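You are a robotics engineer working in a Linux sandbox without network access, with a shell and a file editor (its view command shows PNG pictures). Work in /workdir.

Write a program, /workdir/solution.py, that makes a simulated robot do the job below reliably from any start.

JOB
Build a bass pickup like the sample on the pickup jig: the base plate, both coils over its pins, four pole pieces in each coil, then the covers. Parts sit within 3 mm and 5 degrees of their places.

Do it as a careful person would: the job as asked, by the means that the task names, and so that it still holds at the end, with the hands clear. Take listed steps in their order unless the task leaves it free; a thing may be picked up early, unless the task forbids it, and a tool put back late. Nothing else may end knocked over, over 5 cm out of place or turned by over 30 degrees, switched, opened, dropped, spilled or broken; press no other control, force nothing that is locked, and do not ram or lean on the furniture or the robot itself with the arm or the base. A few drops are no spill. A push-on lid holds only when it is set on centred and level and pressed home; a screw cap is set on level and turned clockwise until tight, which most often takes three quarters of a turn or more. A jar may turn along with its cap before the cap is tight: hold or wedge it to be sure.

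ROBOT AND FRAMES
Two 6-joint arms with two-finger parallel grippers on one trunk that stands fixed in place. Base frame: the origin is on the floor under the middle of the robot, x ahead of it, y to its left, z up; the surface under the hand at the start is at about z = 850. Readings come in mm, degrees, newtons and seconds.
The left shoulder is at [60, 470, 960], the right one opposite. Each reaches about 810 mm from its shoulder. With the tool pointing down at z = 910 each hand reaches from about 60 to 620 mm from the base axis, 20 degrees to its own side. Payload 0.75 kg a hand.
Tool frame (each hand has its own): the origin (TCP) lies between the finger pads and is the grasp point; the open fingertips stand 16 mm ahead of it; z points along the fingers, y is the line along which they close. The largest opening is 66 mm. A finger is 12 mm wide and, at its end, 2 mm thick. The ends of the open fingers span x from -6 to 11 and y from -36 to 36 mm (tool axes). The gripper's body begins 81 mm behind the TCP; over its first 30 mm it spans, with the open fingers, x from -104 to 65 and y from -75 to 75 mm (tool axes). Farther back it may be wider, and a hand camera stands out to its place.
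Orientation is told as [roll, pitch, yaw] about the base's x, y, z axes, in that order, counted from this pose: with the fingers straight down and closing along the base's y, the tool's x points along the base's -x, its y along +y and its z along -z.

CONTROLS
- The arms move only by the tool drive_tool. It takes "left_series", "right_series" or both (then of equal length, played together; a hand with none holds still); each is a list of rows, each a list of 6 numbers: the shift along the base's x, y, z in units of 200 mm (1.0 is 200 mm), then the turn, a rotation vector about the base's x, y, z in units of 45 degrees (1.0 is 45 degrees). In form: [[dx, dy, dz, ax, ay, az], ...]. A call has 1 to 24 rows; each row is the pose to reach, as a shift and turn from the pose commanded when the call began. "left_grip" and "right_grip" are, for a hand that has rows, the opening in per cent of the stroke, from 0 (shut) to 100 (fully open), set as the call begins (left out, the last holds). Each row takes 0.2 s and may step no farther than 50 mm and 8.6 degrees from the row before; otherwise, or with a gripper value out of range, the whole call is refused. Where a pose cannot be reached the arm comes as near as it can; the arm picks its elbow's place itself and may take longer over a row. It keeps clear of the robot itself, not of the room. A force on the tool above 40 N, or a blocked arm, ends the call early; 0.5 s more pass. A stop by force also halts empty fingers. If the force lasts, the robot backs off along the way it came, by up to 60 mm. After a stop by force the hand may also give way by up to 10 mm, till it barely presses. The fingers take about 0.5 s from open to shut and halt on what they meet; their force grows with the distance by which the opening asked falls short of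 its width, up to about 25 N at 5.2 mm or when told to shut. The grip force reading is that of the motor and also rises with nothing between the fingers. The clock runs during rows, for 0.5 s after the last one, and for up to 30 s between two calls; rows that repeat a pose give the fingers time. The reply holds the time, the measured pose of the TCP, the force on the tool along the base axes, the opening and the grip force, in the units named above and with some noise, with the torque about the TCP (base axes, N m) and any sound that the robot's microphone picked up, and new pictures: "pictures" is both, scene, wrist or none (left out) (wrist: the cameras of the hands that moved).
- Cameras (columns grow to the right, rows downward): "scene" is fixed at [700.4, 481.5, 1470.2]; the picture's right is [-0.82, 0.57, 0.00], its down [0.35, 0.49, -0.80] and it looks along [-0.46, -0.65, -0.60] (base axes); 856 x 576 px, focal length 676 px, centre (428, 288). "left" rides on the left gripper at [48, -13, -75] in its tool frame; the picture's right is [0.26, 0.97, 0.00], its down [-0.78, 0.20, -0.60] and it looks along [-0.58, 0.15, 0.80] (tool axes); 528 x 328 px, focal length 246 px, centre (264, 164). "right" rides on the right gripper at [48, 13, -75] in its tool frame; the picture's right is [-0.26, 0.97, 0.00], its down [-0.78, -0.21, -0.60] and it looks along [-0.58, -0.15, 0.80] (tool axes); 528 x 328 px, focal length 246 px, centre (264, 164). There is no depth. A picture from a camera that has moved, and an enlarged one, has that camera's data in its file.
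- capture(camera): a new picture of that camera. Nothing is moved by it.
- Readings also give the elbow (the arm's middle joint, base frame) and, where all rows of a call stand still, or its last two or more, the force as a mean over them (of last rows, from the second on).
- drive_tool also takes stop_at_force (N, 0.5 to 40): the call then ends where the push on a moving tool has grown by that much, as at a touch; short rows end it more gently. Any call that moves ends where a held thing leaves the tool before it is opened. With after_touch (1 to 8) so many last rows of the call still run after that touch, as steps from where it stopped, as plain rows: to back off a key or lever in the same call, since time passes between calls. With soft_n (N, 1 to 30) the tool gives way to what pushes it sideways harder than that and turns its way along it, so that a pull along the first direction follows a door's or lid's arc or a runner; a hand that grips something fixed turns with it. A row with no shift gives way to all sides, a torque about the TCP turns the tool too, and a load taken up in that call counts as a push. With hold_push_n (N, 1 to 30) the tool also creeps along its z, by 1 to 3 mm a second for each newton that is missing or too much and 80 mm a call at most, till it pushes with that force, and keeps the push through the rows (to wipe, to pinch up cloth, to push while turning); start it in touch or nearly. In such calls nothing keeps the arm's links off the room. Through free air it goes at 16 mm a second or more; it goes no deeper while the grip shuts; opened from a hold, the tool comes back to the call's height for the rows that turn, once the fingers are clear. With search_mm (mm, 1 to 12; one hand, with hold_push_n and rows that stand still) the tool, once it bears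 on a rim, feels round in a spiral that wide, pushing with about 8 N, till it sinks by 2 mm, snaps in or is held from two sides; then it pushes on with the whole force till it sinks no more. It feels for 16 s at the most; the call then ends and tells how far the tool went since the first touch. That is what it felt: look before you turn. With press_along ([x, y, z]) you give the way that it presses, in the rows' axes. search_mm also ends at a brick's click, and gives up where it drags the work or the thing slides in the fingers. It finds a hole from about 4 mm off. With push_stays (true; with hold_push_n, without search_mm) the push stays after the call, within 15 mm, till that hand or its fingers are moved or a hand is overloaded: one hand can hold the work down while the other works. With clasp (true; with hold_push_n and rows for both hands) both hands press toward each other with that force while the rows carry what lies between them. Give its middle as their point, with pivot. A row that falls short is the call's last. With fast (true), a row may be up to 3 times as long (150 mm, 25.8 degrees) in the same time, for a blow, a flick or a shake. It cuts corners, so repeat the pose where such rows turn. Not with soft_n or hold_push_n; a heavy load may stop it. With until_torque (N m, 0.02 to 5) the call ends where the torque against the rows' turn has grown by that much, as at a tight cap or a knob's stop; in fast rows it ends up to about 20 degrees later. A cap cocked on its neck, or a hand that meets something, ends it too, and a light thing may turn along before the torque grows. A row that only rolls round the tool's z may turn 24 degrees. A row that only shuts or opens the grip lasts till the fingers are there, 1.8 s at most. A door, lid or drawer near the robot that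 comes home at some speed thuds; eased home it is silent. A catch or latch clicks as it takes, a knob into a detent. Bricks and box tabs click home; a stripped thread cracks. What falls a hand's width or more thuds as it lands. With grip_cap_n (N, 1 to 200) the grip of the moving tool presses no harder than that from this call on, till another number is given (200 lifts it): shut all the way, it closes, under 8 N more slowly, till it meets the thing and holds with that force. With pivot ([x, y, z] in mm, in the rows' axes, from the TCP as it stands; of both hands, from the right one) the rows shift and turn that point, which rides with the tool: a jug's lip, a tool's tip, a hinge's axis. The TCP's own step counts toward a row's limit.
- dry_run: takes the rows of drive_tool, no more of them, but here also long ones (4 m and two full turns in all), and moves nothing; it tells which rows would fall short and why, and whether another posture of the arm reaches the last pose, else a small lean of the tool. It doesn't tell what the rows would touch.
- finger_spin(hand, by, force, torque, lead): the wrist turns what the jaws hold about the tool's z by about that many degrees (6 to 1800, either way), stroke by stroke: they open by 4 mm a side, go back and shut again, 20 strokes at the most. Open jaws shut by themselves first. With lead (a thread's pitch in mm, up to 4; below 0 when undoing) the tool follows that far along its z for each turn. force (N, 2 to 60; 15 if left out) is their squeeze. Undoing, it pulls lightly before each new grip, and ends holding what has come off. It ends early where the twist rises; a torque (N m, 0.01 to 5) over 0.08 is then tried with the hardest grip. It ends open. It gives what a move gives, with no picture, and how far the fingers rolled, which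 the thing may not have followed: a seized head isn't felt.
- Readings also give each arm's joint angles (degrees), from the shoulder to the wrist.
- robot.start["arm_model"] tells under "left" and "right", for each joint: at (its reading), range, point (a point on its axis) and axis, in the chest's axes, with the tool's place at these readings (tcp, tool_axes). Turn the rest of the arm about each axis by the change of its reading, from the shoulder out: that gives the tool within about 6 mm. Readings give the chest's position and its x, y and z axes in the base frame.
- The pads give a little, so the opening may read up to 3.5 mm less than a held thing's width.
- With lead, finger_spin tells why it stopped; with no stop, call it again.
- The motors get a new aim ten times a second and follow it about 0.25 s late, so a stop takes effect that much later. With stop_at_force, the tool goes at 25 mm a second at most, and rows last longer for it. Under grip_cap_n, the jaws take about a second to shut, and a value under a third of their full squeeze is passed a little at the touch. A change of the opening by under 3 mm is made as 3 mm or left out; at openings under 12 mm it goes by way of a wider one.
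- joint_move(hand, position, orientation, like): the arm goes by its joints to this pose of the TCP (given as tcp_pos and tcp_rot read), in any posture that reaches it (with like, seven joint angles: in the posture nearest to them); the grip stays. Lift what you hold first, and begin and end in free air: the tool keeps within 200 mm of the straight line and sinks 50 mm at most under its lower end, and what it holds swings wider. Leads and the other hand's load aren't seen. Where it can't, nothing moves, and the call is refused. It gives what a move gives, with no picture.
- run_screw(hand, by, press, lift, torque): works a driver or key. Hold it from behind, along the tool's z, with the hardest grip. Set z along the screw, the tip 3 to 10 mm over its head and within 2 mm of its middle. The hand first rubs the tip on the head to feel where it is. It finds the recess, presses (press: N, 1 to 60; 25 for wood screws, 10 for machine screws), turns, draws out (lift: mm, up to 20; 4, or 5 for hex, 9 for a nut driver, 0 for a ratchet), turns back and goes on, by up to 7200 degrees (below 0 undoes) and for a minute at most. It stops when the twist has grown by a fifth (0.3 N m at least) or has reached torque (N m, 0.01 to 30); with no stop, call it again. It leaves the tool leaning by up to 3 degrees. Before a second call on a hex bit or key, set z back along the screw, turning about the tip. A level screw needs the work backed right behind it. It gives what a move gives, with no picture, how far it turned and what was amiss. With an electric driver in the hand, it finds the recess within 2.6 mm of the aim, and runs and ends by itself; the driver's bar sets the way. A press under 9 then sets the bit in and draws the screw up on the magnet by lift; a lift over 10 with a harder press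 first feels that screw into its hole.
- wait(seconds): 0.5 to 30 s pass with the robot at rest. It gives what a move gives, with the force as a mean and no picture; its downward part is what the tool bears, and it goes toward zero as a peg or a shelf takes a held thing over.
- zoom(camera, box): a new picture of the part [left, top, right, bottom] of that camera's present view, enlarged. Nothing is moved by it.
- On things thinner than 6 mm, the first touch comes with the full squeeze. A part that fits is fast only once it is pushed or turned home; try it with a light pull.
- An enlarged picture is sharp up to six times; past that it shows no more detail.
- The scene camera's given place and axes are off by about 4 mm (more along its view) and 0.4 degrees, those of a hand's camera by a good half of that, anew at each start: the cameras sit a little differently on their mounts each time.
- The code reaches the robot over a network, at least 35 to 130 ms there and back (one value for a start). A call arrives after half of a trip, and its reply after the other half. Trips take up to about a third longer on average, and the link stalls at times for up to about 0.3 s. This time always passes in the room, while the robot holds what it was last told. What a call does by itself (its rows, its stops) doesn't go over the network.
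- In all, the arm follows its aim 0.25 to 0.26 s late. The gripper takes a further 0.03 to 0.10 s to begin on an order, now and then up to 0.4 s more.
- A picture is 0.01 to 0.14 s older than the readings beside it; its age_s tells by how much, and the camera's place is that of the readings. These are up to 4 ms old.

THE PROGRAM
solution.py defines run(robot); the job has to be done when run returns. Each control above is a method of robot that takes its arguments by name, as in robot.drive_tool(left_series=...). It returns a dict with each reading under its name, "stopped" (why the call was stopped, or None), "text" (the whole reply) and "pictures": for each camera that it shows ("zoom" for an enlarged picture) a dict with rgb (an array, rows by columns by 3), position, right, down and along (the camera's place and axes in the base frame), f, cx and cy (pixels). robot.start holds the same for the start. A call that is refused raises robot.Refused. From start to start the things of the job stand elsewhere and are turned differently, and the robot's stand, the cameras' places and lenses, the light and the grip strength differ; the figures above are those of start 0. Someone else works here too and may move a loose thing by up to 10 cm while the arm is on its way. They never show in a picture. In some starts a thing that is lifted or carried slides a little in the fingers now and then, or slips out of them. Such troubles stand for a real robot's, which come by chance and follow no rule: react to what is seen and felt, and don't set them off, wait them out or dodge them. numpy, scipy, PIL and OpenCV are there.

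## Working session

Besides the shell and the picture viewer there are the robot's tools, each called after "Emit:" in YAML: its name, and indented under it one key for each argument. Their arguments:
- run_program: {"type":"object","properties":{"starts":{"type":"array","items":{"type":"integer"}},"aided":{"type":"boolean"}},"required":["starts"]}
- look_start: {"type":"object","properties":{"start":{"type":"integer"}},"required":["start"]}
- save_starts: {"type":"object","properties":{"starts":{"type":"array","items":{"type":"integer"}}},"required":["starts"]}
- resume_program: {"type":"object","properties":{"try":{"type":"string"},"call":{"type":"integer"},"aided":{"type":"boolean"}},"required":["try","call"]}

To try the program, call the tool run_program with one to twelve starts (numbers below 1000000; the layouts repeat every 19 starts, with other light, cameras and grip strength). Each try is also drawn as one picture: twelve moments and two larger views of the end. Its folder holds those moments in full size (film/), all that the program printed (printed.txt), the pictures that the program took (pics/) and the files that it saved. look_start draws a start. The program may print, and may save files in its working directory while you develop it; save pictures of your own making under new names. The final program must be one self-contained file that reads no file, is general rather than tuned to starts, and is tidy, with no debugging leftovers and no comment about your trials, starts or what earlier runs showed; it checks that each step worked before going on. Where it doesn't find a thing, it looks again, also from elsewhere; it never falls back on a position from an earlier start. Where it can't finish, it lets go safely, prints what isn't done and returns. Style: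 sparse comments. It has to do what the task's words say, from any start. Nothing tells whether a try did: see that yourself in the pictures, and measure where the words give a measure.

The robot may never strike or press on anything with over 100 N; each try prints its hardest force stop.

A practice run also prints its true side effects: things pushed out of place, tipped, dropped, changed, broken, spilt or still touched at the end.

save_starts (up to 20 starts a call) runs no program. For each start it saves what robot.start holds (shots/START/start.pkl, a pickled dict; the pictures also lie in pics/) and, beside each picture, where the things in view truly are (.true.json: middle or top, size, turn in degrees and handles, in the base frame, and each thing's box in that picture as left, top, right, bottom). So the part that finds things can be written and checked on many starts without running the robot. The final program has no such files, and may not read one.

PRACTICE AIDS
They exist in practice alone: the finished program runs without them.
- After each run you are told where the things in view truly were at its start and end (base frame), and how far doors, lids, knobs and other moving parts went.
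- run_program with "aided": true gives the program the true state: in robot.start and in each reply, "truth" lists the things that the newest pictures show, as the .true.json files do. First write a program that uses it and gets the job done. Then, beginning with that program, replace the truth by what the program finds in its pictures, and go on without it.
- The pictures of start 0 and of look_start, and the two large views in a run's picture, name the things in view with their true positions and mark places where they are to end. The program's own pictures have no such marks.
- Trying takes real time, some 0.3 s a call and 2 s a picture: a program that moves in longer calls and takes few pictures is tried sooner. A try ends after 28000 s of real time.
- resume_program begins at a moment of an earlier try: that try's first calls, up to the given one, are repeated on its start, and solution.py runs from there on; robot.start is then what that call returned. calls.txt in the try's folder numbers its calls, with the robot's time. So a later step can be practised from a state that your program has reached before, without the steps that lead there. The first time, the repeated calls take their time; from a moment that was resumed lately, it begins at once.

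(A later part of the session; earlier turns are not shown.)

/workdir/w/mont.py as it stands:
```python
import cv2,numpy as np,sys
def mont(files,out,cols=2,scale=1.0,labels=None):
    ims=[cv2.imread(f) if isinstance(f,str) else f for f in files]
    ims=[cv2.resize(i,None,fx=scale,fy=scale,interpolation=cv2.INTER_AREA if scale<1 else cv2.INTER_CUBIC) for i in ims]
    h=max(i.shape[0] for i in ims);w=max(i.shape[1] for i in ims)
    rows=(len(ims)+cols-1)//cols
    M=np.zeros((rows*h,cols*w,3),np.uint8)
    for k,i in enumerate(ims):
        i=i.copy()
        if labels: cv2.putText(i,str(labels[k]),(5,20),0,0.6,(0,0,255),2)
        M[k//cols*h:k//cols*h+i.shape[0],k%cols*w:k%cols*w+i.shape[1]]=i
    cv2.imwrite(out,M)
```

Emit:
run_program:
  starts: [0,9,4,8]
  aided: true

```text
start 0: the program ran to its end; ended at 293 s after 290 calls; force stops 0; side effects: none; picture: runs/011_start0/film.png
truly, at the start (base frame, mm): base plate middle [358.0, -41.0, 867.0], turned -83.0 degrees; pickup coil middle [304.0, -284.0, 857.0], turned 56.0 degrees; pickup cover middle [458.0, -545.0, 858.0], turned -158.0 degrees; pole piece middle [419.0, 115.0, 859.0], turned -102.0 degrees; pole piece middle [499.0, 97.0, 859.0], turned -14.0 degrees; pole piece middle [422.0, -43.0, 859.0], turned -103.0 degrees; pole piece middle [455.0, -95.0, 867.0], turned -90.0 degrees; pickup coil middle [450.0, -431.0, 857.0], turned -26.0 degrees; pickup cover middle [536.0, -457.0, 858.0], turned -167.0 degrees; pole piece middle [319.0, 79.0, 859.0], turned 73.0 degrees; pole piece middle [454.0, 135.0, 859.0], turned -10.0 degrees; pole piece middle [492.0, 126.0, 859.0], turned 106.0 degrees; pole piece middle [495.0, -95.0, 867.0], turned -90.0 degrees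; plate rest middle [358.0, -41.0, 856.0], turned -83.0 degrees; pole piece holder middle [475.0, -35.0, 857.0], turned -90.0 degrees; sample pickup middle [511.0, -250.0, 877.0], turned -90.0 degrees
truly, at the end (base frame, mm): base plate middle [358.0, -41.0, 867.0], turned 97.0 degrees; pickup coil middle [304.0, -284.0, 857.0], turned 56.0 degrees; pickup cover middle [458.0, -545.0, 858.0], turned -158.0 degrees; pole piece middle [419.0, 115.0, 859.0], turned -102.0 degrees; pole piece middle [499.0, 97.0, 859.0], turned -14.0 degrees; pole piece middle [422.0, -43.0, 859.0], turned -103.0 degrees; pole piece middle [455.0, -95.0, 867.0], turned -90.0 degrees; pickup coil middle [450.0, -431.0, 857.0], turned -26.0 degrees; pickup cover middle [536.0, -457.0, 858.0], turned -167.0 degrees; pole piece middle [319.0, 79.0, 859.0], turned 73.0 degrees; pole piece middle [454.0, 135.0, 859.0], turned -10.0 degrees; pole piece middle [492.0, 126.0, 859.0], turned 106.0 degrees; pole piece middle [495.0, -95.0, 867.0], turned -90.0 degrees; sample pickup middle [511.0, -250.0, 877.0], turned -90.0 degrees; nine-volt battery middle [635.0, -415.0, 874.0], turned -117.0 degrees
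truly, parts that move: workbox handle turns from 0 (shut) to 72 (open) degrees: -0 at the start, -0 to -0 on the way, -0 at the end
Trying again: the place for the plate is not to be seen
Trying again: the place for the plate is not to be seen
Trying again: the place for the plate is not to be seen
Trying again: the place for the plate is not to be seen
Trying again: the place for the plate is not to be seen
Trying again: the place for the plate is not to be seen
Stopped: the place for the plate is not to be seen
Not done: 1 of 1 plate parts are not in place.
Not done: 2 of 2 coil parts are not in place.
Not done: 2 of 2 cover parts are not in place.
Not done: 8 of 8 pole parts are not in place.

start 9: the program ran to its end; ended at 293 s after 304 calls; force stops 0; side effects: none; picture: runs/011_start9/film.png
truly, at the start (base frame, mm): base plate middle [347.0, 160.0, 867.0], turned -92.0 degrees; pickup coil middle [337.0, -239.0, 857.0], turned -110.0 degrees; pickup cover middle [495.0, -349.0, 858.0], turned -2.0 degrees; pole piece middle [415.0, 203.0, 859.0], turned 34.0 degrees; pole piece middle [326.0, 280.0, 859.0], turned 175.0 degrees; pole piece middle [331.0, 333.0, 859.0], turned 84.0 degrees; pole piece middle [455.0, 105.0, 867.0], turned -90.0 degrees; pickup coil middle [544.0, -242.0, 857.0], turned -146.0 degrees; pickup cover middle [453.0, -195.0, 858.0], turned 83.0 degrees; pole piece middle [519.0, 164.0, 859.0], turned 103.0 degrees; pole piece middle [413.0, 141.0, 859.0], turned -96.0 degrees; pole piece middle [516.0, 301.0, 859.0], turned 125.0 degrees; pole piece middle [495.0, 105.0, 867.0], turned -90.0 degrees; plate rest middle [347.0, 160.0, 856.0], turned -92.0 degrees; sample pickup middle [511.0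, -50.0, 877.0], turned -90.0 degrees; pole piece holder middle [475.0, 165.0, 857.0], turned -90.0 degrees
truly, at the end (base frame, mm): base plate middle [347.0, 160.0, 867.0], turned -92.0 degrees; pickup coil middle [337.0, -239.0, 857.0], turned -110.0 degrees; pickup cover middle [495.0, -349.0, 858.0], turned -2.0 degrees; pole piece middle [415.0, 203.0, 859.0], turned 34.0 degrees; pole piece middle [326.0, 280.0, 859.0], turned 175.0 degrees; pole piece middle [331.0, 333.0, 859.0], turned 84.0 degrees; pole piece middle [455.0, 105.0, 867.0], turned -90.0 degrees; pickup coil middle [544.0, -242.0, 857.0], turned -146.0 degrees; pickup cover middle [453.0, -195.0, 858.0], turned 83.0 degrees; pole piece middle [519.0, 164.0, 859.0], turned 103.0 degrees; pole piece middle [413.0, 141.0, 859.0], turned -96.0 degrees; pole piece middle [516.0, 301.0, 859.0], turned 125.0 degrees; pole piece middle [495.0, 105.0, 867.0], turned -90.0 degrees; plate rest middle [347.0, 160.0, 856.0], turned -92.0 degrees; pole piece holder middle [475.0, 165.0, 857.0], turned -90.0 degrees
Trying again: the place for the plate is not to be seen
Trying again: the place for the plate is not to be seen
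Trying again: the place for the plate is not to be seen
Trying again: the place for the plate is not to be seen
Trying again: the place for the plate is not to be seen
Trying again: the place for the plate is not to be seen
Stopped: the place for the plate is not to be seen
Not done: 1 of 1 plate parts are not in place.
Not done: 2 of 2 coil parts are not in place.
Not done: 2 of 2 cover parts are not in place.
Not done: 8 of 8 pole parts are not in place.

start 4: the program ran to its end; ended at 700 s after 592 calls; force stops 0; side effects: none; picture: runs/011_start4/film.png
truly, at the start (base frame, mm): base plate middle [362.0, -10.0, 867.0], turned -91.0 degrees; pickup coil middle [328.0, -362.0, 857.0], turned 83.0 degrees; pickup cover middle [429.0, -356.0, 858.0], turned 108.0 degrees; pole piece middle [304.0, 5.0, 859.0], turned 81.0 degrees; pole piece middle [414.0, 161.0, 859.0], turned 21.0 degrees; pole piece middle [460.0, 144.0, 859.0], turned -80.0 degrees; pole piece middle [466.0, -28.0, 867.0], turned -94.0 degrees; pickup coil middle [368.0, -441.0, 857.0], turned 161.0 degrees; pickup cover middle [318.0, -219.0, 858.0], turned -82.0 degrees; pole piece middle [404.0, 95.0, 859.0], turned 123.0 degrees; pole piece middle [516.0, 166.0, 859.0], turned 54.0 degrees; pole piece middle [438.0, 25.0, 854.0], turned -130.0 degrees; pole piece middle [506.0, -31.0, 867.0], turned -94.0 degrees; plate rest middle [362.0, -10.0, 856.0], turned -91.0 degrees; sample pickup middle [511.0, -200.0, 877.0], turned -90.0 degrees; pole piece holder middle [491.0, 30.0, 857.0], turned -94.0 degrees
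truly, at the end (base frame, mm): base plate middle [385.0, -200.0, 875.0], turned -90.0 degrees; pickup coil middle [368.0, -230.0, 881.0], turned 90.0 degrees; pickup cover middle [429.0, -356.0, 858.0], turned 108.0 degrees; pole piece middle [304.0, 5.0, 859.0], turned 81.0 degrees; pole piece middle [414.0, 161.0, 859.0], turned 21.0 degrees; pole piece middle [460.0, 144.0, 859.0], turned -80.0 degrees; pole piece middle [466.0, -28.0, 867.0], turned -94.0 degrees; pickup coil middle [366.0, -385.0, 857.0], turned -90.0 degrees; pickup cover middle [318.0, -219.0, 858.0], turned -82.0 degrees; pole piece middle [404.0, 95.0, 859.0], turned 123.0 degrees; pole piece middle [516.0, 166.0, 859.0], turned 54.0 degrees; pole piece middle [438.0, 25.0, 854.0], turned -130.0 degrees; pole piece middle [506.0, -31.0, 867.0], turned -94.0 degrees; sample pickup middle [511.0, -200.0, 877.0], turned -90.0 degrees; nine-volt battery middle [635.0, -365.0, 874.0], turned -117.0 degrees
truly, parts that move: workbox handle turns from 0 (shut) to 72 (open) degrees: -0 at the start, -0 to -0 on the way, -0 at the end; test button slides from 0 (shut) to 4 (open) mm: -0 at the start, -0 to -0 on the way, -0 at the end
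Trying again: the coil is not where it was
Trying again: the place for the coil is not to be seen
Trying again: the place for the coil is not to be seen
Trying again: the place for the coil is not to be seen
Trying again: the place for the coil is not to be seen
Trying again: the place for the coil is not to be seen
Trying again: the place for the coil is not to be seen
Stopped: the place for the coil is not to be seen
Not done: 1 of 2 coil parts are not in place.
Not done: 2 of 2 cover parts are not in place.
Not done: 8 of 8 pole parts are not in place.

start 8: the program ran to its end; ended at 483 s after 335 calls; force stops 0; side effects: bp plate is still touched; picture: runs/011_start8/film.png
truly, at the start (base frame, mm): base plate middle [410.0, 165.0, 867.0], turned -90.0 degrees; pickup coil middle [363.0, -80.0, 857.0], turned 63.0 degrees; pickup cover middle [590.0, -182.0, 858.0], turned -146.0 degrees; pole piece middle [543.0, 147.0, 868.0], turned -43.0 degrees; pole piece middle [382.0, 264.0, 859.0], turned -3.0 degrees; pole piece middle [541.0, 305.0, 859.0], turned 105.0 degrees; pole piece middle [505.0, 105.0, 867.0], turned -90.0 degrees; pickup coil middle [449.0, -270.0, 857.0], turned -155.0 degrees; pickup cover middle [446.0, -196.0, 858.0], turned 145.0 degrees; pole piece middle [483.0, 292.0, 859.0], turned 45.0 degrees; pole piece middle [468.0, 233.0, 859.0], turned 165.0 degrees; pole piece middle [341.0, 181.0, 859.0], turned -148.0 degrees; pole piece middle [545.0, 105.0, 867.0], turned -90.0 degrees; plate rest middle [410.0, 165.0, 856.0], turned -90.0 degrees; pole piece holder middle [525.0, 165.0, 857.0], turned -90.0 degrees; sample pickup middle [561.0, -50.0, 877.0], turned -90.0 degrees
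truly, at the end (base frame, mm): base plate middle [435.0, -51.0, 883.0], turned 90.0 degrees; pickup coil middle [363.0, -80.0, 857.0], turned 63.0 degrees; pickup cover middle [590.0, -182.0, 858.0], turned -146.0 degrees; pole piece middle [543.0, 147.0, 868.0], turned -43.0 degrees; pole piece middle [382.0, 264.0, 859.0], turned -3.0 degrees; pole piece middle [541.0, 305.0, 859.0], turned 105.0 degrees; pole piece middle [505.0, 105.0, 867.0], turned -90.0 degrees; pickup coil middle [449.0, -270.0, 857.0], turned -155.0 degrees; pickup cover middle [446.0, -196.0, 858.0], turned 145.0 degrees; pole piece middle [483.0, 292.0, 859.0], turned 45.0 degrees; pole piece middle [468.0, 233.0, 859.0], turned 165.0 degrees; pole piece middle [341.0, 181.0, 859.0], turned -148.0 degrees; pole piece middle [545.0, 105.0, 867.0], turned -90.0 degrees; sample pickup middle [561.0, -50.0, 877.0], turned -90.0 degrees; plate rest middle [410.0, 165.0, 856.0], turned -90.0 degrees; pole piece holder middle [525.0, 165.0, 857.0], turned -90.0 degrees
truly, parts that move: test button slides from 0 (shut) to 4 (open) mm: -0 at the start, -0 to -0 on the way, -0 at the end
Trying again: the plate does not sit in its place
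 ~~~~~~~~~~~~^^^^^^
  File "solution.py", line 1438, in advance
    self.place(arm, stop)
    ~~~~~~~~~~^^^^^^^^^^^
  File "solution.py", line 1394, in place
    self.insert(arm, goal, hand_at)
    ~~~~~~~~~~~^^^^^^^^^^^^^^^^^^^^
  File "solution.py", line 1357, in insert
    arm.rise(hand_at(goal.entry + 9)[2, 3] - arm.hand[2, 3])
    ~~~~~~~~^^^^^^^^^^^^^^^^^^^^^^^^^^^^^^^^^^^^^^^^^^^^^^^^
  File "solution.py", line 903, in rise
    for height in [0.6] + [12.0] * (dz > 20) + [dz]:
                          ~~~~~~~^~~~~~~~~~~
TypeError: can't multiply sequence by non-int of type 'numpy.bool'
```

```bash
cd /workdir/runs; grep -v '      move' 011_start0/trace.txt | sed -n '1,75p' | cut -c1-200 | grep -v known
```

```text
[11 4s]   detect jig *(381,-255,9 t0)0.56 (380,-240,10 t0)0.35 (232,-422,10 t0)0.25 hints 0
[11 4s]   detect sample *(505,-253,27 t0)0.43 (507,-252,27 t0)0.43 (425,-525,27 t0)0.30 (505,-432,27 t0)0.27 (542,-192,27 t0)0.22 hints 0
[11 4s]   detect holder *(471,-39,6 t0)0.70 (470,0,7 t0)0.43 (470,-80,7 t0)0.41 hints 0
[11 4s]   detect plate *(351,-46,12 t0)0.61 (470,-40,14 t0)0.32 (607,-490,14 t0)0.29 hints 0
[11 4s]   detect rest *(352,-44,6 t0)0.63 hints 0
[13 14s]     grip l 66.0 -> 66.0
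[15 15s] fingers left True q 0.70 [ 41.02 -14.1  -92.46]
[17 16s]    match holder q 0.69 n 175 chi 2 [-2.6 -6.2  3.9] [-1.4  0.9  1. ]
[17 16s]    match plate q 0.60 n 36 chi 2 [ 0.6 -0.9  1.1] [-0.  -0.   0.1]
[20 20s]    match holder q 0.68 n 175 chi 0 [-0.  -0.3 -0. ] [-0.1 -0.1  0.1]
[20 20s]    match plate q 0.58 n 93 chi 2 [-0.1 -0.  -0.9] [-0.3  0.1  0. ]
[23 24s]    match holder q 0.67 n 155 chi 1 [ 0.2 -0.2  0.2] [-0.2  0.1 -0. ]
[23 24s]    match plate q 0.74 n 23 chi 1 [ 0.5 -0.4  0.4] [-0.   0.  -0.1]
[23 24s] calibrated True left off [ 0.09 -0.06 -0.06 -1.09  1.79  1.35] sag [0.08 0.01 0.  ] mount [ 0.25 -0.15  0.  ] [-0.05 -0.11  0.03] lead [ 0.02  0.    0.2   0.    0.04 -0.   -0.04 -0.12  0.   -
[26 29s]     grip r 66.0 -> 66.0
[28 30s] fingers right True q 0.69 [ 44.42  13.42 -92.56]
[30 31s]    match jig q 0.63 n 224 chi 2 [  1.3 -10.3   0.3] [-0.4  0.9  0.5]
[33 35s]    match jig q 0.63 n 176 chi 2 [-0.5 -0.5  0.9] [-0.2  0.4 -0.1]
[36 39s]    match jig q 0.59 n 214 chi 2 [1.1 0.1 0.3] [ 0.  -0.3 -0. ]
[36 39s] calibrated True right off [-0.18 -0.55  0.69  1.05 -0.64 -0.25] sag [ 0.08  0.02 -0.  ] mount [ 0.32 -0.01  0.01] [-0.02  0.18 -0.01] lead [ 0.03  0.    0.1   0.02 -0.    0.   -0.   -0.06  0.
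[36 39s]   detect cover *(535,-453,8 t0)0.68 *(457,-541,8 t0)0.67 (304,-279,8 t0)0.37 (436,-550,8 t0)0.33 (513,-458,8 t0)0.32 (450,-423,8 t0)0.32 hints 0
[36 39s]   detect coil *(449,-428,6 t0)0.67 *(302,-282,6 t0)0.64 (427,-417,7 t0)0.32 (314,-262,7 t0)0.30 (649,-601,7 t0)0.19 (457,-406,7 t0)0.17 hints 0
[36 39s]   detect pole *(496,98,9 t0)0.58 *(452,136,9 t0)0.57 *(490,128,9 t0)0.56 *(316,80,9 t0)0.55 *(416,116,9 t0)0.55 *(493,-92,17 t0)0.53 *(453,-92,17 t0)0.53 *(420,-41,9 t0)0.52 (455,-87,23 t0)0.
[36 39s] ROUTE plate [355.4 -39.4 862.3] yaw 97.5 tilt 0.0 cost 0.2 right goal [ 383.2 -249.4  870. ] yaw 90.1 tilt 0.0
[39 53s]     grip r 46.0 -> 46.1
[41 54s]    match plate q 0.63 n 84 chi 1 [-0.6 -0.9 -0.3] [ 0.1 -0.2 -0. ]
[44 56s]    match plate q 0.61 n 85 chi 1 [ 0.1 -0.2 -0.1] [ 0.1 -0.1 -0. ]
[47 59s]     grip r 0 -> 33.4
[50 62s] picked [ 28.3 -17.   -4.2] yaw 180.0 tilt 0.1
[55 67s]    in hand q 0.57 0.58 n 74 change [-0.2 -0.  -0.2] [-0.   0.  -0.1] wide [-0.3  0.2 -0.1]
[55 67s] MISHAP the place for the plate is not to be seen
[60 72s]    in hand q 0.60 0.61 n 74 change [-0.2 -0.  -0.2] [-0. -0.  0.] wide [-0.6  0.2 -0.1]
[60 72s]    match holder q 0.66 n 49 chi 3 [-0.9  0.3 -0.8] [ 0.1  0.1 -0.1]
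[62 75s]     BLOCKED [0.3 1.4] 7.5
[64 77s]     grip r 41.0 -> 41.3
[69 81s]    match holder q 0.65 n 41 chi 1 [-0.2  0.2 -0.1] [-0.   0.1  0.1]
[69 81s]    match plate q 0.62 n 84 chi 1 [ 0.1 -0.  -0.2] [ 0.  -0.2 -0.2]
[69 81s] SET DOWN plate [ 0.51 -0.06]
[70 82s]     grip r 47.3 -> 47.5
[73 85s] ROUTE plate [354.9 -38.3 862.9] yaw 97.0 tilt 0.1 cost 0.2 right goal [ 381.9 -249.4  870.1] yaw 90.0 tilt 0.0
[76 87s]    match plate q 0.64 n 83 chi 1 [-0.2 -0.   0. ] [ 0.  -0.1 -0. ]
[79 89s]    match plate q 0.60 n 85 chi 1 [ 0.1 -0.2  0. ] [ 0. -0. -0.]
[82 93s]     grip r 0 -> 33.4
[85 95s] picked [ 28.1 -17.   -2.9] yaw -180.0 tilt 0.2
[90 100s]    in hand q 0.59 0.59 n 74 change [-0.1 -0.  -0. ] [-0.   0.  -0.1] wide [-0.1  0.1 -0.1]
[90 100s] MISHAP the place for the plate is not to be seen
[95 106s]    in hand q 0.60 0.61 n 74 change [-0. -0. -0.] [-0.  0. -0.] wide [-0.9  0.3 -0.1]
[95 106s]    match holder q 0.65 n 53 chi 0 [-0.2  0.1  0.1] [-0.1  0.  -0. ]
[99 110s]     grip r 41.0 -> 41.3
[104 114s]    match holder q 0.65 n 41 chi 1 [ 0. -0. -0.] [-0.   0.1  0.1]
[104 114s]    match plate q 0.62 n 84 chi 1 [ 0.2 -0.4 -0.1] [ 0.  -0.1 -0.1]
[104 114s] SET DOWN plate [ 0.43 -0.04]
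[105 116s]     grip r 47.3 -> 47.5
[108 118s] ROUTE plate [354.9 -38.7 862.9] yaw 97.1 tilt 0.1 cost 0.2 right goal [ 381.4 -249.7  870.1] yaw 90.0 tilt 0.0
[111 120s]    match plate q 0.64 n 83 chi 1 [-0.1 -0.1 -0. ] [-0.  -0.1 -0. ]
[114 123s]    match plate q 0.61 n 85 chi 1 [ 0.1  0.  -0.1] [ 0.  -0.  -0.1]
[117 126s]     grip r 0 -> 33.4
[120 128s] picked [ 28.4 -17.   -4.4] yaw -180.0 tilt 0.0
```

```bash
cd /workdir/runs; grep -v '      move' 011_start8/trace.txt | grep -v known | cut -c1-220 | head -150 | grep -v '   match'; tail -1 011_start*/trace.txt
```

```text
[9 4s]   detect jig *(440,-49,10 t0)0.61 (437,-27,10 t0)0.33 (532,150,10 t0)0.20 hints 0
[9 4s]   detect sample *(571,-49,27 t0)0.46 (565,-47,27 t0)0.43 (635,-172,27 t0)0.23 (445,-160,27 t0)0.21 (635,-172,27 t0)0.21 hints 0
[9 4s]   detect holder *(535,166,6 t0)0.67 (537,205,7 t0)0.44 (537,127,7 t0)0.41 hints 0
[9 4s]   detect plate *(418,166,13 t0)0.62 (442,-50,14 t0)0.35 (350,-475,14 t0)0.27 hints 0
[9 4s]   detect rest *(418,166,6 t0)0.53 hints 0
[11 15s]     grip l 66.0 -> 66.1
[13 16s] fingers left True q 0.68 [ 46.91 -13.91 -93.09]
[21 25s] calibrated True left off [ 0.24  0.1  -0.2   1.37  1.86 -0.83] sag [ 0.07 -0.02  0.2 ] mount [ 0.4   0.17 -0.14] [-0.05  0.28 -0.02] lead [ 0.02  0.06  0.12  0.06  0.    0.05 -0.01 -0.07  0.   -0.05 -0.06  0.  ]
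[24 30s]     grip r 66.0 -> 66.1
[26 31s] fingers right True q 0.64 [ 45.39  10.1  -91.75]
[34 40s] calibrated True right off [ 2.37  0.51 -0.42 -4.88 -0.05 -1.25] sag [-0.05 -0.23 -0.05] mount [-0.3   0.2   0.02] [-0.1   0.13 -0.03] lead [-0.01 -0.05  0.    0.01 -0.    0.    0.    0.    0.02 -0.03 -0.02 -0.01
[34 40s]   detect cover *(442,-193,8 t0)0.68 *(585,-180,8 t0)0.67 (605,-165,8 t0)0.32 (446,-265,8 t0)0.31 (566,-193,8 t0)0.30 (362,-76,8 t0)0.20 hints 0
[34 40s]   detect coil *(358,-77,6 t0)0.70 *(444,-267,6 t0)0.70 (370,-56,7 t0)0.33 (349,-98,7 t0)0.31 (465,-256,7 t0)0.29 (283,-500,7 t0)0.19 hints 0
[34 40s]   detect pole *(480,294,9 t0)0.61 *(379,266,9 t0)0.61 *(538,307,9 t0)0.59 *(337,184,9 t0)0.58 *(465,235,9 t0)0.57 (501,107,17 t0)0.35 (541,107,17 t0)0.34 (539,151,23 t0)0.29 (504,108,23 t0)0.23 hints 10
[34 40s] SEARCH pole None
[42 53s]   detect pole (501,107,17 t0)0.35 (541,107,17 t0)0.34 (539,151,23 t0)0.29 (543,107,23 t0)0.23 (504,108,23 t0)0.22 (541,147,17 t0)0.19 (668,-233,9 t0)0.18 (671,-215,9 t0)0.17 (501,187,17 t0)0.16 hints 12
[42 53s] EXAMINE pole [501. 108. 867.] 25
[45 64s]   detect pole (501,106,17 t0)0.39 (501,106,17 t0)0.34 (498,105,18 t27)0.34 (502,109,18 t26)0.31 hints 2
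[45 64s] EXAMINE pole [541. 107. 868.] 25
[48 69s]   detect pole (540,106,17 t0)0.41 (537,106,18 t27)0.35 (540,106,17 t0)0.35 (543,108,18 t26)0.34 hints 1
[48 69s] EXAMINE pole [540. 151. 874.] 25
[51 73s]   detect pole (540,149,18 t26)0.32 (539,149,18 t27)0.31 (540,149,18 t26)0.26 (539,149,18 t27)0.25 hints 1
[51 73s] EXAMINE pole [ 668. -233.  860.] 25
[55 81s]   detect pole (690,-232,4 t89)0.22 (690,-232,4 t89)0.21 (681,-234,4 t89)0.20 (674,-208,4 t89)0.16 hints 2
[55 81s]   detect pole (540,149,18 t26)0.42 (538,148,18 t27)0.41 (539,149,18 t27)0.41 (537,146,18 t27)0.40 (540,109,18 t26)0.36 (500,106,17 t0)0.35 (540,106,17 t0)0.34 (538,145,18 t27)0.33 (500,103,18 t27)0.31 hints 22
[55 81s] EXAMINE pole [504. 147. 868.] 25
[59 114s]   detect pole (501,169,18 t89)0.11 (525,137,18 t89)0.10 (510,124,18 t89)0.09 (502,144,18 t26)0.08 hints 0
[59 114s] EXAMINE pole [315.  89. 854.] 25
[62 119s]   detect pole (298,62,4 t89)0.15 (298,86,4 t89)0.09 (286,71,4 t89)0.07 (298,86,4 t89)0.06 hints 1
[71 125s]   detect pole (500,106,17 t0)0.35 (540,106,17 t0)0.34 (538,150,23 t0)0.31 (503,107,23 t0)0.23 (543,107,23 t0)0.23 (540,146,17 t0)0.19 (669,-233,9 t0)0.19 (672,-215,9 t0)0.17 (426,-165,11 t0)0.17 hints 13
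[71 125s]   detect pole (540,149,18 t26)0.44 (539,149,18 t27)0.43 (537,148,18 t27)0.42 (537,146,18 t27)0.40 (500,106,17 t0)0.35 (540,106,17 t0)0.34 (540,109,18 t26)0.33 (537,145,18 t27)0.32 (500,103,18 t27)0.31 hints 23
[71 125s] EXAMINE pole [544. 187. 868.] 25
[75 162s]   detect pole (538,184,18 t27)0.14 (540,186,17 t0)0.12 (540,190,18 t26)0.11 (540,183,18 t27)0.11 hints 1
[75 162s] EXAMINE pole [450.  60. 860.] 55
[78 166s]   detect pole (499,107,17 t0)0.42 (499,107,17 t0)0.36 (496,107,17 t27)0.35 (496,105,17 t27)0.35 hints 2
[78 166s] EXAMINE pole [450. 150. 860.] 55
[81 171s]   detect pole (499,107,17 t0)0.41 (496,109,17 t27)0.38 (496,107,17 t27)0.36 (496,106,17 t27)0.35 hints 5
[81 171s] EXAMINE pole [540.  60. 860.] 55
[84 178s]   detect pole (497,110,17 t26)0.42 (539,107,17 t0)0.40 (499,107,17 t0)0.36 (497,110,17 t26)0.36 hints 3
[84 178s] EXAMINE pole [360.  60. 860.] 55
[87 184s]   detect pole (341,60,4 t89)0.18 (407,39,16 t89)0.14 (341,60,4 t89)0.13 (407,39,16 t89)0.12 hints 2
[87 184s] EXAMINE pole [341.  60. 854.] 25
[90 188s]   detect pole (341,46,4 t89)0.15 (322,48,4 t89)0.11 (323,39,4 t89)0.11 (338,39,4 t89)0.10 hints 1
[90 188s] EXAMINE pole [450. -30. 860.] 55
[94 194s]   detect pole (503,-10,4 t89)0.17 (407,-36,16 t89)0.16 (404,-30,16 t89)0.14 (405,-48,24 t89)0.13 hints 2
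[94 194s] EXAMINE pole [503. -10. 854.] 25
[97 197s]   detect pole (470,-19,16 t89)0.09 (496,5,4 t89)0.06 (495,-26,4 t89)0.06 (491,15,4 t89)0.05 hints 0
[97 197s] EXAMINE pole [540. 150. 860.] 55
[101 204s]   detect pole *(499,108,17 t0)0.49 (499,108,17 t0)0.46 (497,110,17 t26)0.42 (496,109,17 t27)0.40 hints 6
[101 204s] EXAMINE pole [360. 150. 860.] 55
[104 216s]   detect pole (336,193,9 t0)0.22 (323,142,4 t89)0.18 (323,134,4 t89)0.17 (342,140,4 t89)0.17 hints 1
[104 216s] EXAMINE pole [323. 142. 854.] 25
[107 219s]   detect pole (322,156,4 t89)0.13 (322,156,4 t89)0.12 (344,162,4 t89)0.09 (338,158,4 t89)0.08 hints 1
[107 219s] EXAMINE pole [540. -30. 860.] 55
[111 225s]   detect pole (504,-36,4 t89)0.09 (501,1,4 t89)0.08 (501,-43,4 t89)0.08 (488,-35,4 t89)0.07 hints 0
[111 225s] EXAMINE pole [360. -30. 860.] 55
[114 228s]   detect pole (324,25,4 t89)0.20 (324,16,4 t89)0.19 (324,25,4 t89)0.18 (323,-53,4 t89)0.16 hints 3
[114 228s] EXAMINE pole [324.  25. 854.] 25
[118 235s]   detect pole (304,8,4 t89)0.21 (304,8,4 t89)0.20 (303,-4,4 t89)0.19 (303,-4,4 t89)0.14 hints 1
[118 235s] EXAMINE pole [450. 240. 860.] 55
[121 238s]   detect pole (397,242,15 t0)0.20 (475,293,4 t89)0.20 (461,238,4 t89)0.18 (480,283,9 t0)0.15 hints 5
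[121 238s] EXAMINE pole [398. 242. 866.] 25
[124 244s]   detect pole (391,263,4 t89)0.13 (398,236,10 t89)0.11 (417,255,9 t0)0.11 (417,255,9 t0)0.09 hints 1
[124 244s] EXAMINE pole [630.  60. 860.] 55
[127 248s]   detect pole (602,44,4 t89)0.11 (604,52,4 t89)0.05 (601,35,4 t89)0.04 (602,44,4 t89)0.04 hints 0
[127 248s] EXAMINE pole [270.  60. 860.] 55
[130 251s]   detect pole (263,33,4 t89)0.22 (291,1,4 t89)0.22 (230,93,9 t0)0.18 (289,11,4 t89)0.18 hints 4
[130 251s] EXAMINE pole [263.  33. 854.] 25
[133 254s]   detect pole (287,6,4 t89)0.23 (287,6,4 t89)0.19 (256,10,4 t89)0.16 (269,16,4 t89)0.16 hints 2
[133 254s] EXAMINE pole [ 450. -120.  860.] 55
[137 261s]   detect pole (414,-123,24 t89)0.23 (417,-137,21 t0)0.19 (414,-123,24 t89)0.16 (417,-137,21 t0)0.15 hints 3
[137 261s] EXAMINE pole [ 415. -124.  874.] 25
[140 264s]   detect pole (394,-133,16 t89)0.22 (420,-137,16 t89)0.21 (416,-138,21 t0)0.17 (408,-138,21 t0)0.17 hints 2
[140 264s] EXAMINE pole [540. 240. 860.] 55
[144 270s]   detect pole (537,191,18 t26)0.25 (500,191,18 t26)0.21 (499,191,18 t26)0.21 (498,231,18 t26)0.19 hints 5
[144 270s] EXAMINE pole [630. 150. 860.] 55
[147 279s]   detect pole (684,161,4 t89)0.22 (682,144,4 t89)0.18 (684,161,4 t89)0.16 (682,144,4 t89)0.12 hints 1
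[147 279s] EXAMINE pole [684. 161. 854.] 25
[150 282s]   detect pole (683,159,4 t89)0.16 (696,151,4 t89)0.15 (686,152,4 t89)0.13 (683,159,4 t89)0.12 hints 1
[150 282s] EXAMINE pole [360. 240. 860.] 55
[153 286s]   detect pole (375,266,4 t89)0.16 (374,237,10 t89)0.15 (323,220,4 t89)0.13 (385,253,4 t89)0.12 hints 2
[153 286s] EXAMINE pole [375. 238. 860.] 25
[156 290s]   detect pole (377,254,4 t89)0.17 (377,254,4 t89)0.12 (386,254,4 t89)0.09 (373,260,4 t89)0.08 hints 1
[156 290s] EXAMINE pole [270. 150. 860.] 55
[159 293s]   detect pole (215,158,9 t0)0.18 (271,98,4 t89)0.17 (261,101,4 t89)0.16 (213,145,4 t89)0.14 hints 2
[159 293s] EXAMINE pole [215. 158. 860.] 25
[162 296s]   detect pole (193,146,4 t89)0.14 (196,180,4 t89)0.12 (193,168,4 t89)0.11 (192,164,9 t0)0.10 hints 2
[162 296s] EXAMINE pole [630. -30. 860.] 55
[166 302s]   detect pole (674,20,4 t89)0.11 (672,-62,4 t89)0.07 (674,-81,4 t89)0.07 (684,21,4 t89)0.07 hints 0
[166 302s] EXAMINE pole [ 540. -120.  860.] 55
[169 306s]   detect pole (482,-95,4 t89)0.15 (510,-82,4 t89)0.11 (493,-121,4 t89)0.10 (482,-95,4 t89)0.09 hints 1
[169 306s] EXAMINE pole [482. -95. 854.] 25
[172 310s]   detect pole (452,-84,16 t89)0.07 (452,-72,16 t89)0.07 (458,-77,16 t89)0.05 (499,-81,4 t89)0.04 hints 0
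[172 310s] EXAMINE pole [270. -30. 860.] 55
[175 313s]   detect pole (239,-66,4 t89)0.22 (239,-66,4 t89)0.18 (228,-27,4 t89)0.17 (234,-64,9 t0)0.15 hints 3
[175 313s] EXAMINE pole [239. -66. 854.] 25
[178 316s]   detect pole (220,-45,4 t89)0.08 (221,-90,4 t89)0.07 (211,-43,4 t89)0.07 (210,-41,9 t0)0.07 hints 0
[178 316s] EXAMINE pole [ 360. -120.  860.] 55
[181 320s]   detect pole (325,-100,4 t89)0.21 (325,-108,4 t89)0.17 (326,-146,4 t89)0.16 (325,-100,4 t89)0.15 hints 4
[181 320s] EXAMINE pole [ 325. -100.  854.] 25tail: option used in invalid context -- 1
```

```bash
cd /workdir/w; cat v.py; python3 v.py 011_start0 44 55 60 69; for s in 0 9 4 8; do tail -n1 ../runs/011_start$s/trace.txt; done
```

```text
import sys,os
sys.path.insert(0,'/workdir/w')
from mont import mont
run=sys.argv[1]; ns=[int(a) for a in sys.argv[2:]]
cols=1 if len(ns)==1 else 2 if len(ns)<=4 else 3
mont([f'/workdir/runs/{run}/v{n:04d}.jpg' for n in ns],'/workdir/w/m.png',cols,{1:1,2:0.75,3:0.55}[cols],ns)
[290 293s] cpu 28
[304 293s] cpu 27
[592 700s] cpu 185
[335 483s] cpu 183
```

View /workdir/w/m.png

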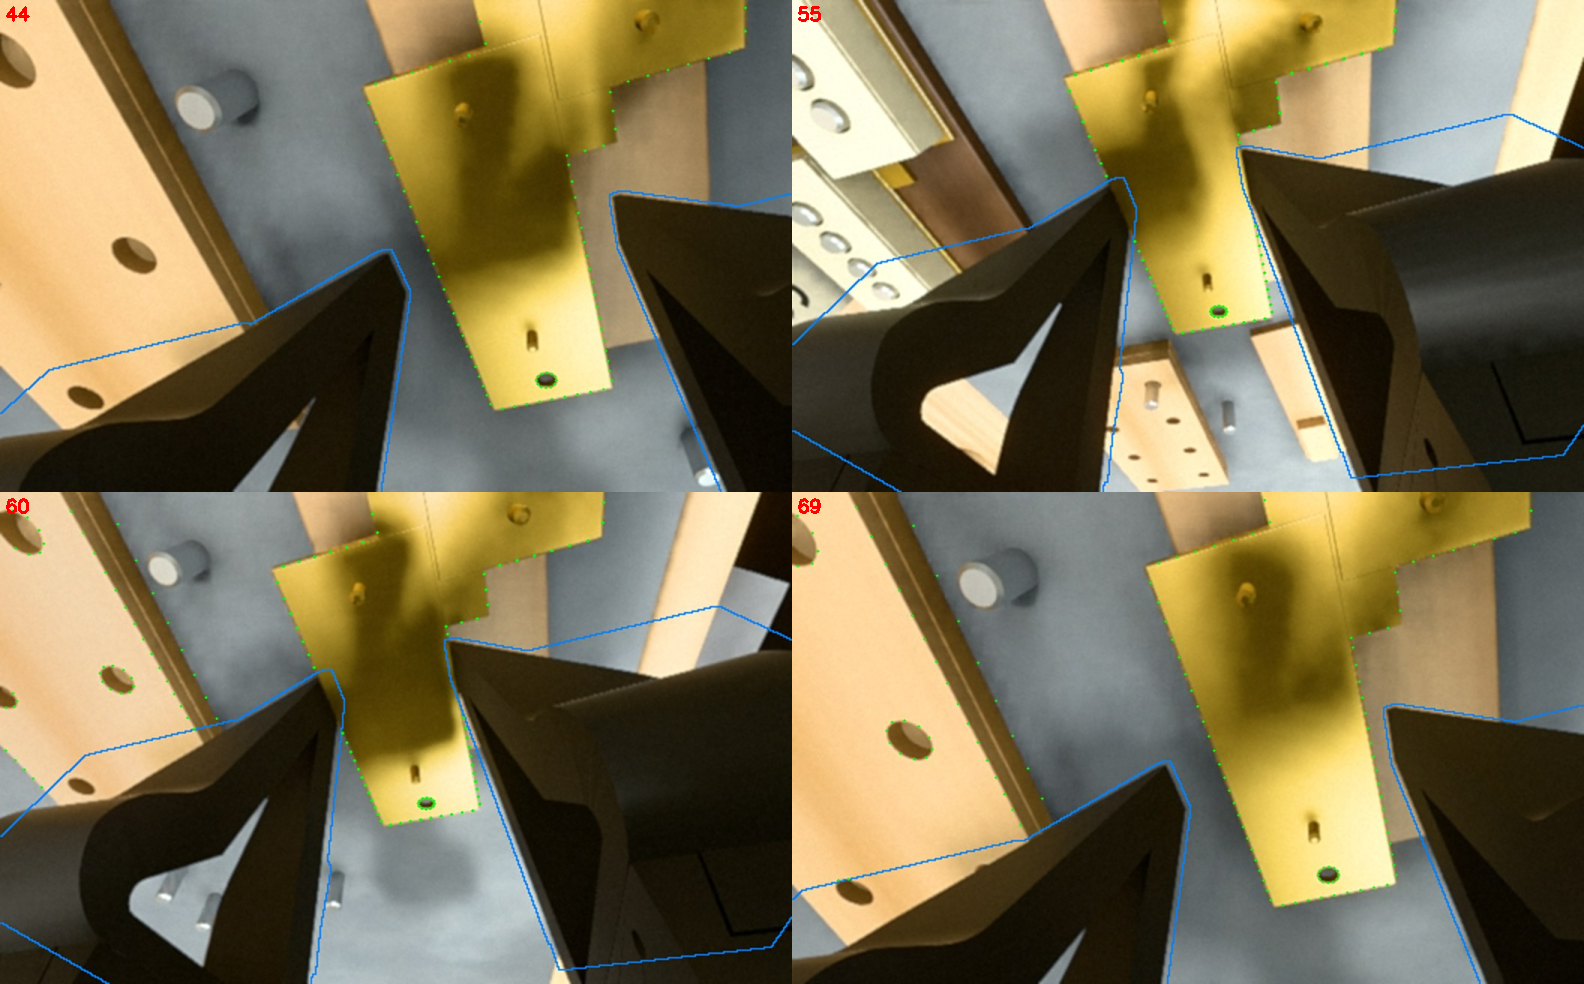

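```bash
cd /workdir/runs; grep -v '      move' 011_start4/trace.txt | grep -v known | cut -c1-170 | awk '/ROUTE plate/{f=1} f' | grep -v grip | head -64; echo; grep -v '      move' 011_start4/trace.txt | grep 'detect pole' | grep '\*' | cut -c1-250; grep -c EXAMINE 011_start4/trace.txt
```

```text
[260 412s] ROUTE plate [361.8 -12.  862.4] yaw 88.4 tilt 0.0 cost 0.2 right goal [ 384.6 -202.6  870.5] yaw 89.8 tilt 0.1
[265 418s]    match plate q 0.63 n 118 chi 2 [0.3 0.  0.3] [ 0.  -0.1  0.1]
[268 420s]    match plate q 0.61 n 119 chi 2 [0.2 0.2 0.2] [ 0. -0. -0.]
[274 426s] picked [ 27.7 -17.   -3.2] yaw 0.1 tilt 0.1
[279 431s]    in hand q 0.53 0.53 n 93 change [0.1 0.1 0.3] [-0.  -0.1  0.1] wide [-0.3 -0.1  0.1]
[279 431s]    match jig q 0.67 n 69 chi 5 [-0.   0.4  0.8] [-0.  -0.1 -0. ]
[279 431s]    match cover q 0.71 n 87 chi 1 [ 0.1 -0.  -0.2] [-0.1  0.  -0. ]
[283 434s]    in hand q 0.51 0.51 n 93 change [0.1 0.1 0.3] [-0.  -0.1  0.1] wide [-0.  -0.2  0.1]
[283 434s]    match jig q 0.68 n 64 chi 1 [-0.   0.2  0.2] [-0.  0.  0.]
[283 434s]    match cover q 0.72 n 75 chi 1 [ 0.1  0.  -0.2] [-0.1  0.  -0. ]
[292 441s]    match jig q 0.62 n 98 chi 1 [-0.2  0.   0. ] [0.1 0.1 0. ]
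[292 441s]    match cover q 0.72 n 85 chi 0 [ 0.  -0.1 -0.1] [-0.1  0.  -0. ]
[292 441s]    match plate q 0.57 n 111 chi 2 [ 0.2  0.1 -0.2] [-0.  -0.   0.2]
[292 441s] PLACED plate [ 0.43 -0.13]
[292 441s] ROUTE coil [ 327.2 -364.3  849.9] yaw 82.4 tilt 0.0 cost 0.2 right goal [ 367.6 -232.7  873.5] yaw -90.0 tilt 0.1
[298 446s]    match coil q 0.01 n 146 chi 1 [-0.1 -0.4 -0. ] [-0.  0. -0.]
[298 446s]    match coil+ q 0.08 n 140 chi 3780 [21.9  8.7  0.1] [-0.  -0.   2.4]
[298 446s] MISHAP the coil is not where it was
[298 446s] SEARCH coil [ 327.15 -364.28  856.9 ]
[298 446s] EXAMINE coil [ 327. -364.  860.] 50
[303 451s]    match cover q 0.68 n 13 chi 0 [ 0.1 -0.1  0.1] [-0. -0. -0.]
[303 451s]    match cover q 0.70 n 49 chi 1 [ 0.5 -0.1 -0. ] [-0.  -0.1  0. ]
[303 451s]    match coil q 0.66 n 119 chi 1 [0.  0.3 0.3] [0. 0. 0.]
[303 451s]   detect coil *(298,-318,7 t0)0.67 (297,-319,7 t0)0.61 (300,-295,7 t0)0.30 (296,-341,7 t0)0.29 hints 0
[303 451s] ROUTE coil [ 298.4 -319.   850. ] yaw 83.3 tilt 0.0 cost 0.2 right goal [ 367.6 -232.7  873.5] yaw -90.0 tilt 0.1
[308 457s]    match coil q 0.70 n 146 chi 2 [0.3 0.3 0.2] [-0.   0.   0.2]
[311 459s]    match coil q 0.69 n 146 chi 1 [-0.1  0.1 -0.2] [-0.   0.1  0. ]
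[317 464s] picked [-0.2  0.   4.5] yaw -180.0 tilt 0.1
[322 468s]    in hand q 0.60 0.60 n 130 change [0.1 0.1 0. ] [-0.1  0.1 -0.1] wide [-0.6  0.3 -0.1]
[322 468s]    match jig q 0.58 n 76 chi 1 [-0.   0.1  0.3] [-0. -0. -0.]
[322 468s]    match plate q 0.52 n 60 chi 0 [-0.   0.1 -0. ] [-0.  0.  0.]
[322 468s]    match cover q 0.71 n 95 chi 1 [ 0.1 -0.  -0.2] [-0.1  0.  -0.1]
[327 472s]    in hand q 0.61 0.61 n 129 change [ 0.1  0.  -0.1] [-0.   0.1 -0. ] wide [-0.6  0.2 -0.1]
[327 472s]    match jig q 0.59 n 67 chi 3 [0.1 0.  0.4] [-0. -0.  0.]
[327 472s]    match plate q 0.50 n 66 chi 0 [-0.  -0.  -0.1] [ 0. -0. -0.]
[327 472s]    match cover q 0.72 n 78 chi 0 [ 0.1  0.  -0.1] [-0.  0. -0.]
[339 482s]    match jig q 0.62 n 84 chi 1 [-0.1  0.1  0.1] [ 0. -0.  0.]
[339 482s]    match plate q 0.53 n 92 chi 0 [-0.1  0.  -0.1] [0.  0.1 0. ]
[339 482s]    match cover q 0.72 n 100 chi 0 [ 0.   0.  -0.1] [-0.1  0.  -0. ]
[339 482s]    match coil q 0.65 n 146 chi 1 [-0.1 -0.1  0.2] [ 0. -0. -0.]
[339 482s] PLACED coil [0.13 0.13]
[339 482s] ROUTE coil [ 366.4 -443.6  849.8] yaw 161.3 tilt 0.0 cost 0.1 right goal [ 401.5 -172.6  873.4] yaw -89.9 tilt 0.1
[345 488s]    match coil q 0.63 n 146 chi 3 [ 0.4 -0.1 -0.5] [ 0.  -0.2  0. ]
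[348 490s]    match coil q 0.58 n 146 chi 1 [ 0.2 -0.  -0.2] [ 0.  -0.1  0. ]
[354 495s] picked [0.1 0.  4.9] yaw 179.8 tilt 0.3
[359 500s]    in hand q 0.60 0.60 n 132 change [ 0.1  0.  -0.1] [-0.1  0.1  0.1] wide [-0.5  0.3  0.1]
[359 500s]    match jig q 0.73 n 30 chi 1 [0.1 0.3 0. ] [ 0. -0. -0.]
[359 500s]    match plate q 0.58 n 29 chi 0 [-0.   0.1 -0.2] [0.  0.  0.1]
[359 500s]    match coil q 0.61 n 15 chi 0 [0.  0.3 0. ] [ 0.  0. -0.]
[359 500s] MISHAP the place for the coil is not to be seen
[364 505s]    in hand q 0.61 0.61 n 129 change [ 0.  0. -0.] [-0.  -0.   0.1] wide [-0.2 -0.2  0.1]
[364 505s]    match jig q 0.51 n 14 chi 0 [-0.1  0.  -0.2] [-0.  0.  0.]
[364 505s]    match cover q 0.69 n 22 chi 0 [ 0.3  0.1 -0.1] [ 0.  -0.   0.1]
[373 512s]    match cover q 0.70 n 29 chi 2 [ 0.5  0.1 -0.1] [ 0.  -0.   0.1]
[373 512s]    match coil q 0.71 n 146 chi 1 [-0.2  0.1 -0.2] [-0.   0.1  0.2]
[373 512s] SET DOWN coil [ 0.28 -0.04]
[377 516s] ROUTE coil [ 363.9 -388.1  850. ] yaw 90.0 tilt 0.0 cost 0.2 right goal [ 401.5 -172.6  873.4] yaw -89.9 tilt 0.1
[380 518s]    match coil q 0.70 n 146 chi 2 [-0.3 -0.1 -0.1] [-0.   0.1  0.1]
[383 520s]    match coil q 0.69 n 146 chi 1 [0.2 0.  0.2] [-0.   0.1 -0.1]
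[389 525s] picked [0.  0.  4.3] yaw -180.0 tilt 0.1
[394 530s]    in hand q 0.59 0.60 n 131 change [0.1 0.  0.1] [-0.1  0.2  0. ] wide [-0.5  0.5 -0. ]
[394 530s]    match jig q 0.65 n 17 chi 1 [0.  0.3 0. ] [ 0.  0. -0.]
[394 530s]    match plate q 0.54 n 28 chi 0 [-0.2  0.  -0.1] [0.  0.  0.1]
[394 530s]    match coil q 0.65 n 16 chi 1 [0.3 0.3 0.1] [ 0.  0. -0.]

[35 37s]   detect pole *(517,165,9 t0)0.61 *(415,160,9 t0)0.60 *(461,142,9 t0)0.57 *(404,94,9 t0)0.56 *(507,-32,17 t0)0.55 *(467,-29,17 t0)0.54 *(304,3,9 t0)0.46 (510,-29,23 t0)0.41 (471,-26,23 t0)0.31 (687,-301,9 t0)0.24 (664,-264,9 t0)0.22 hints 16
63
```

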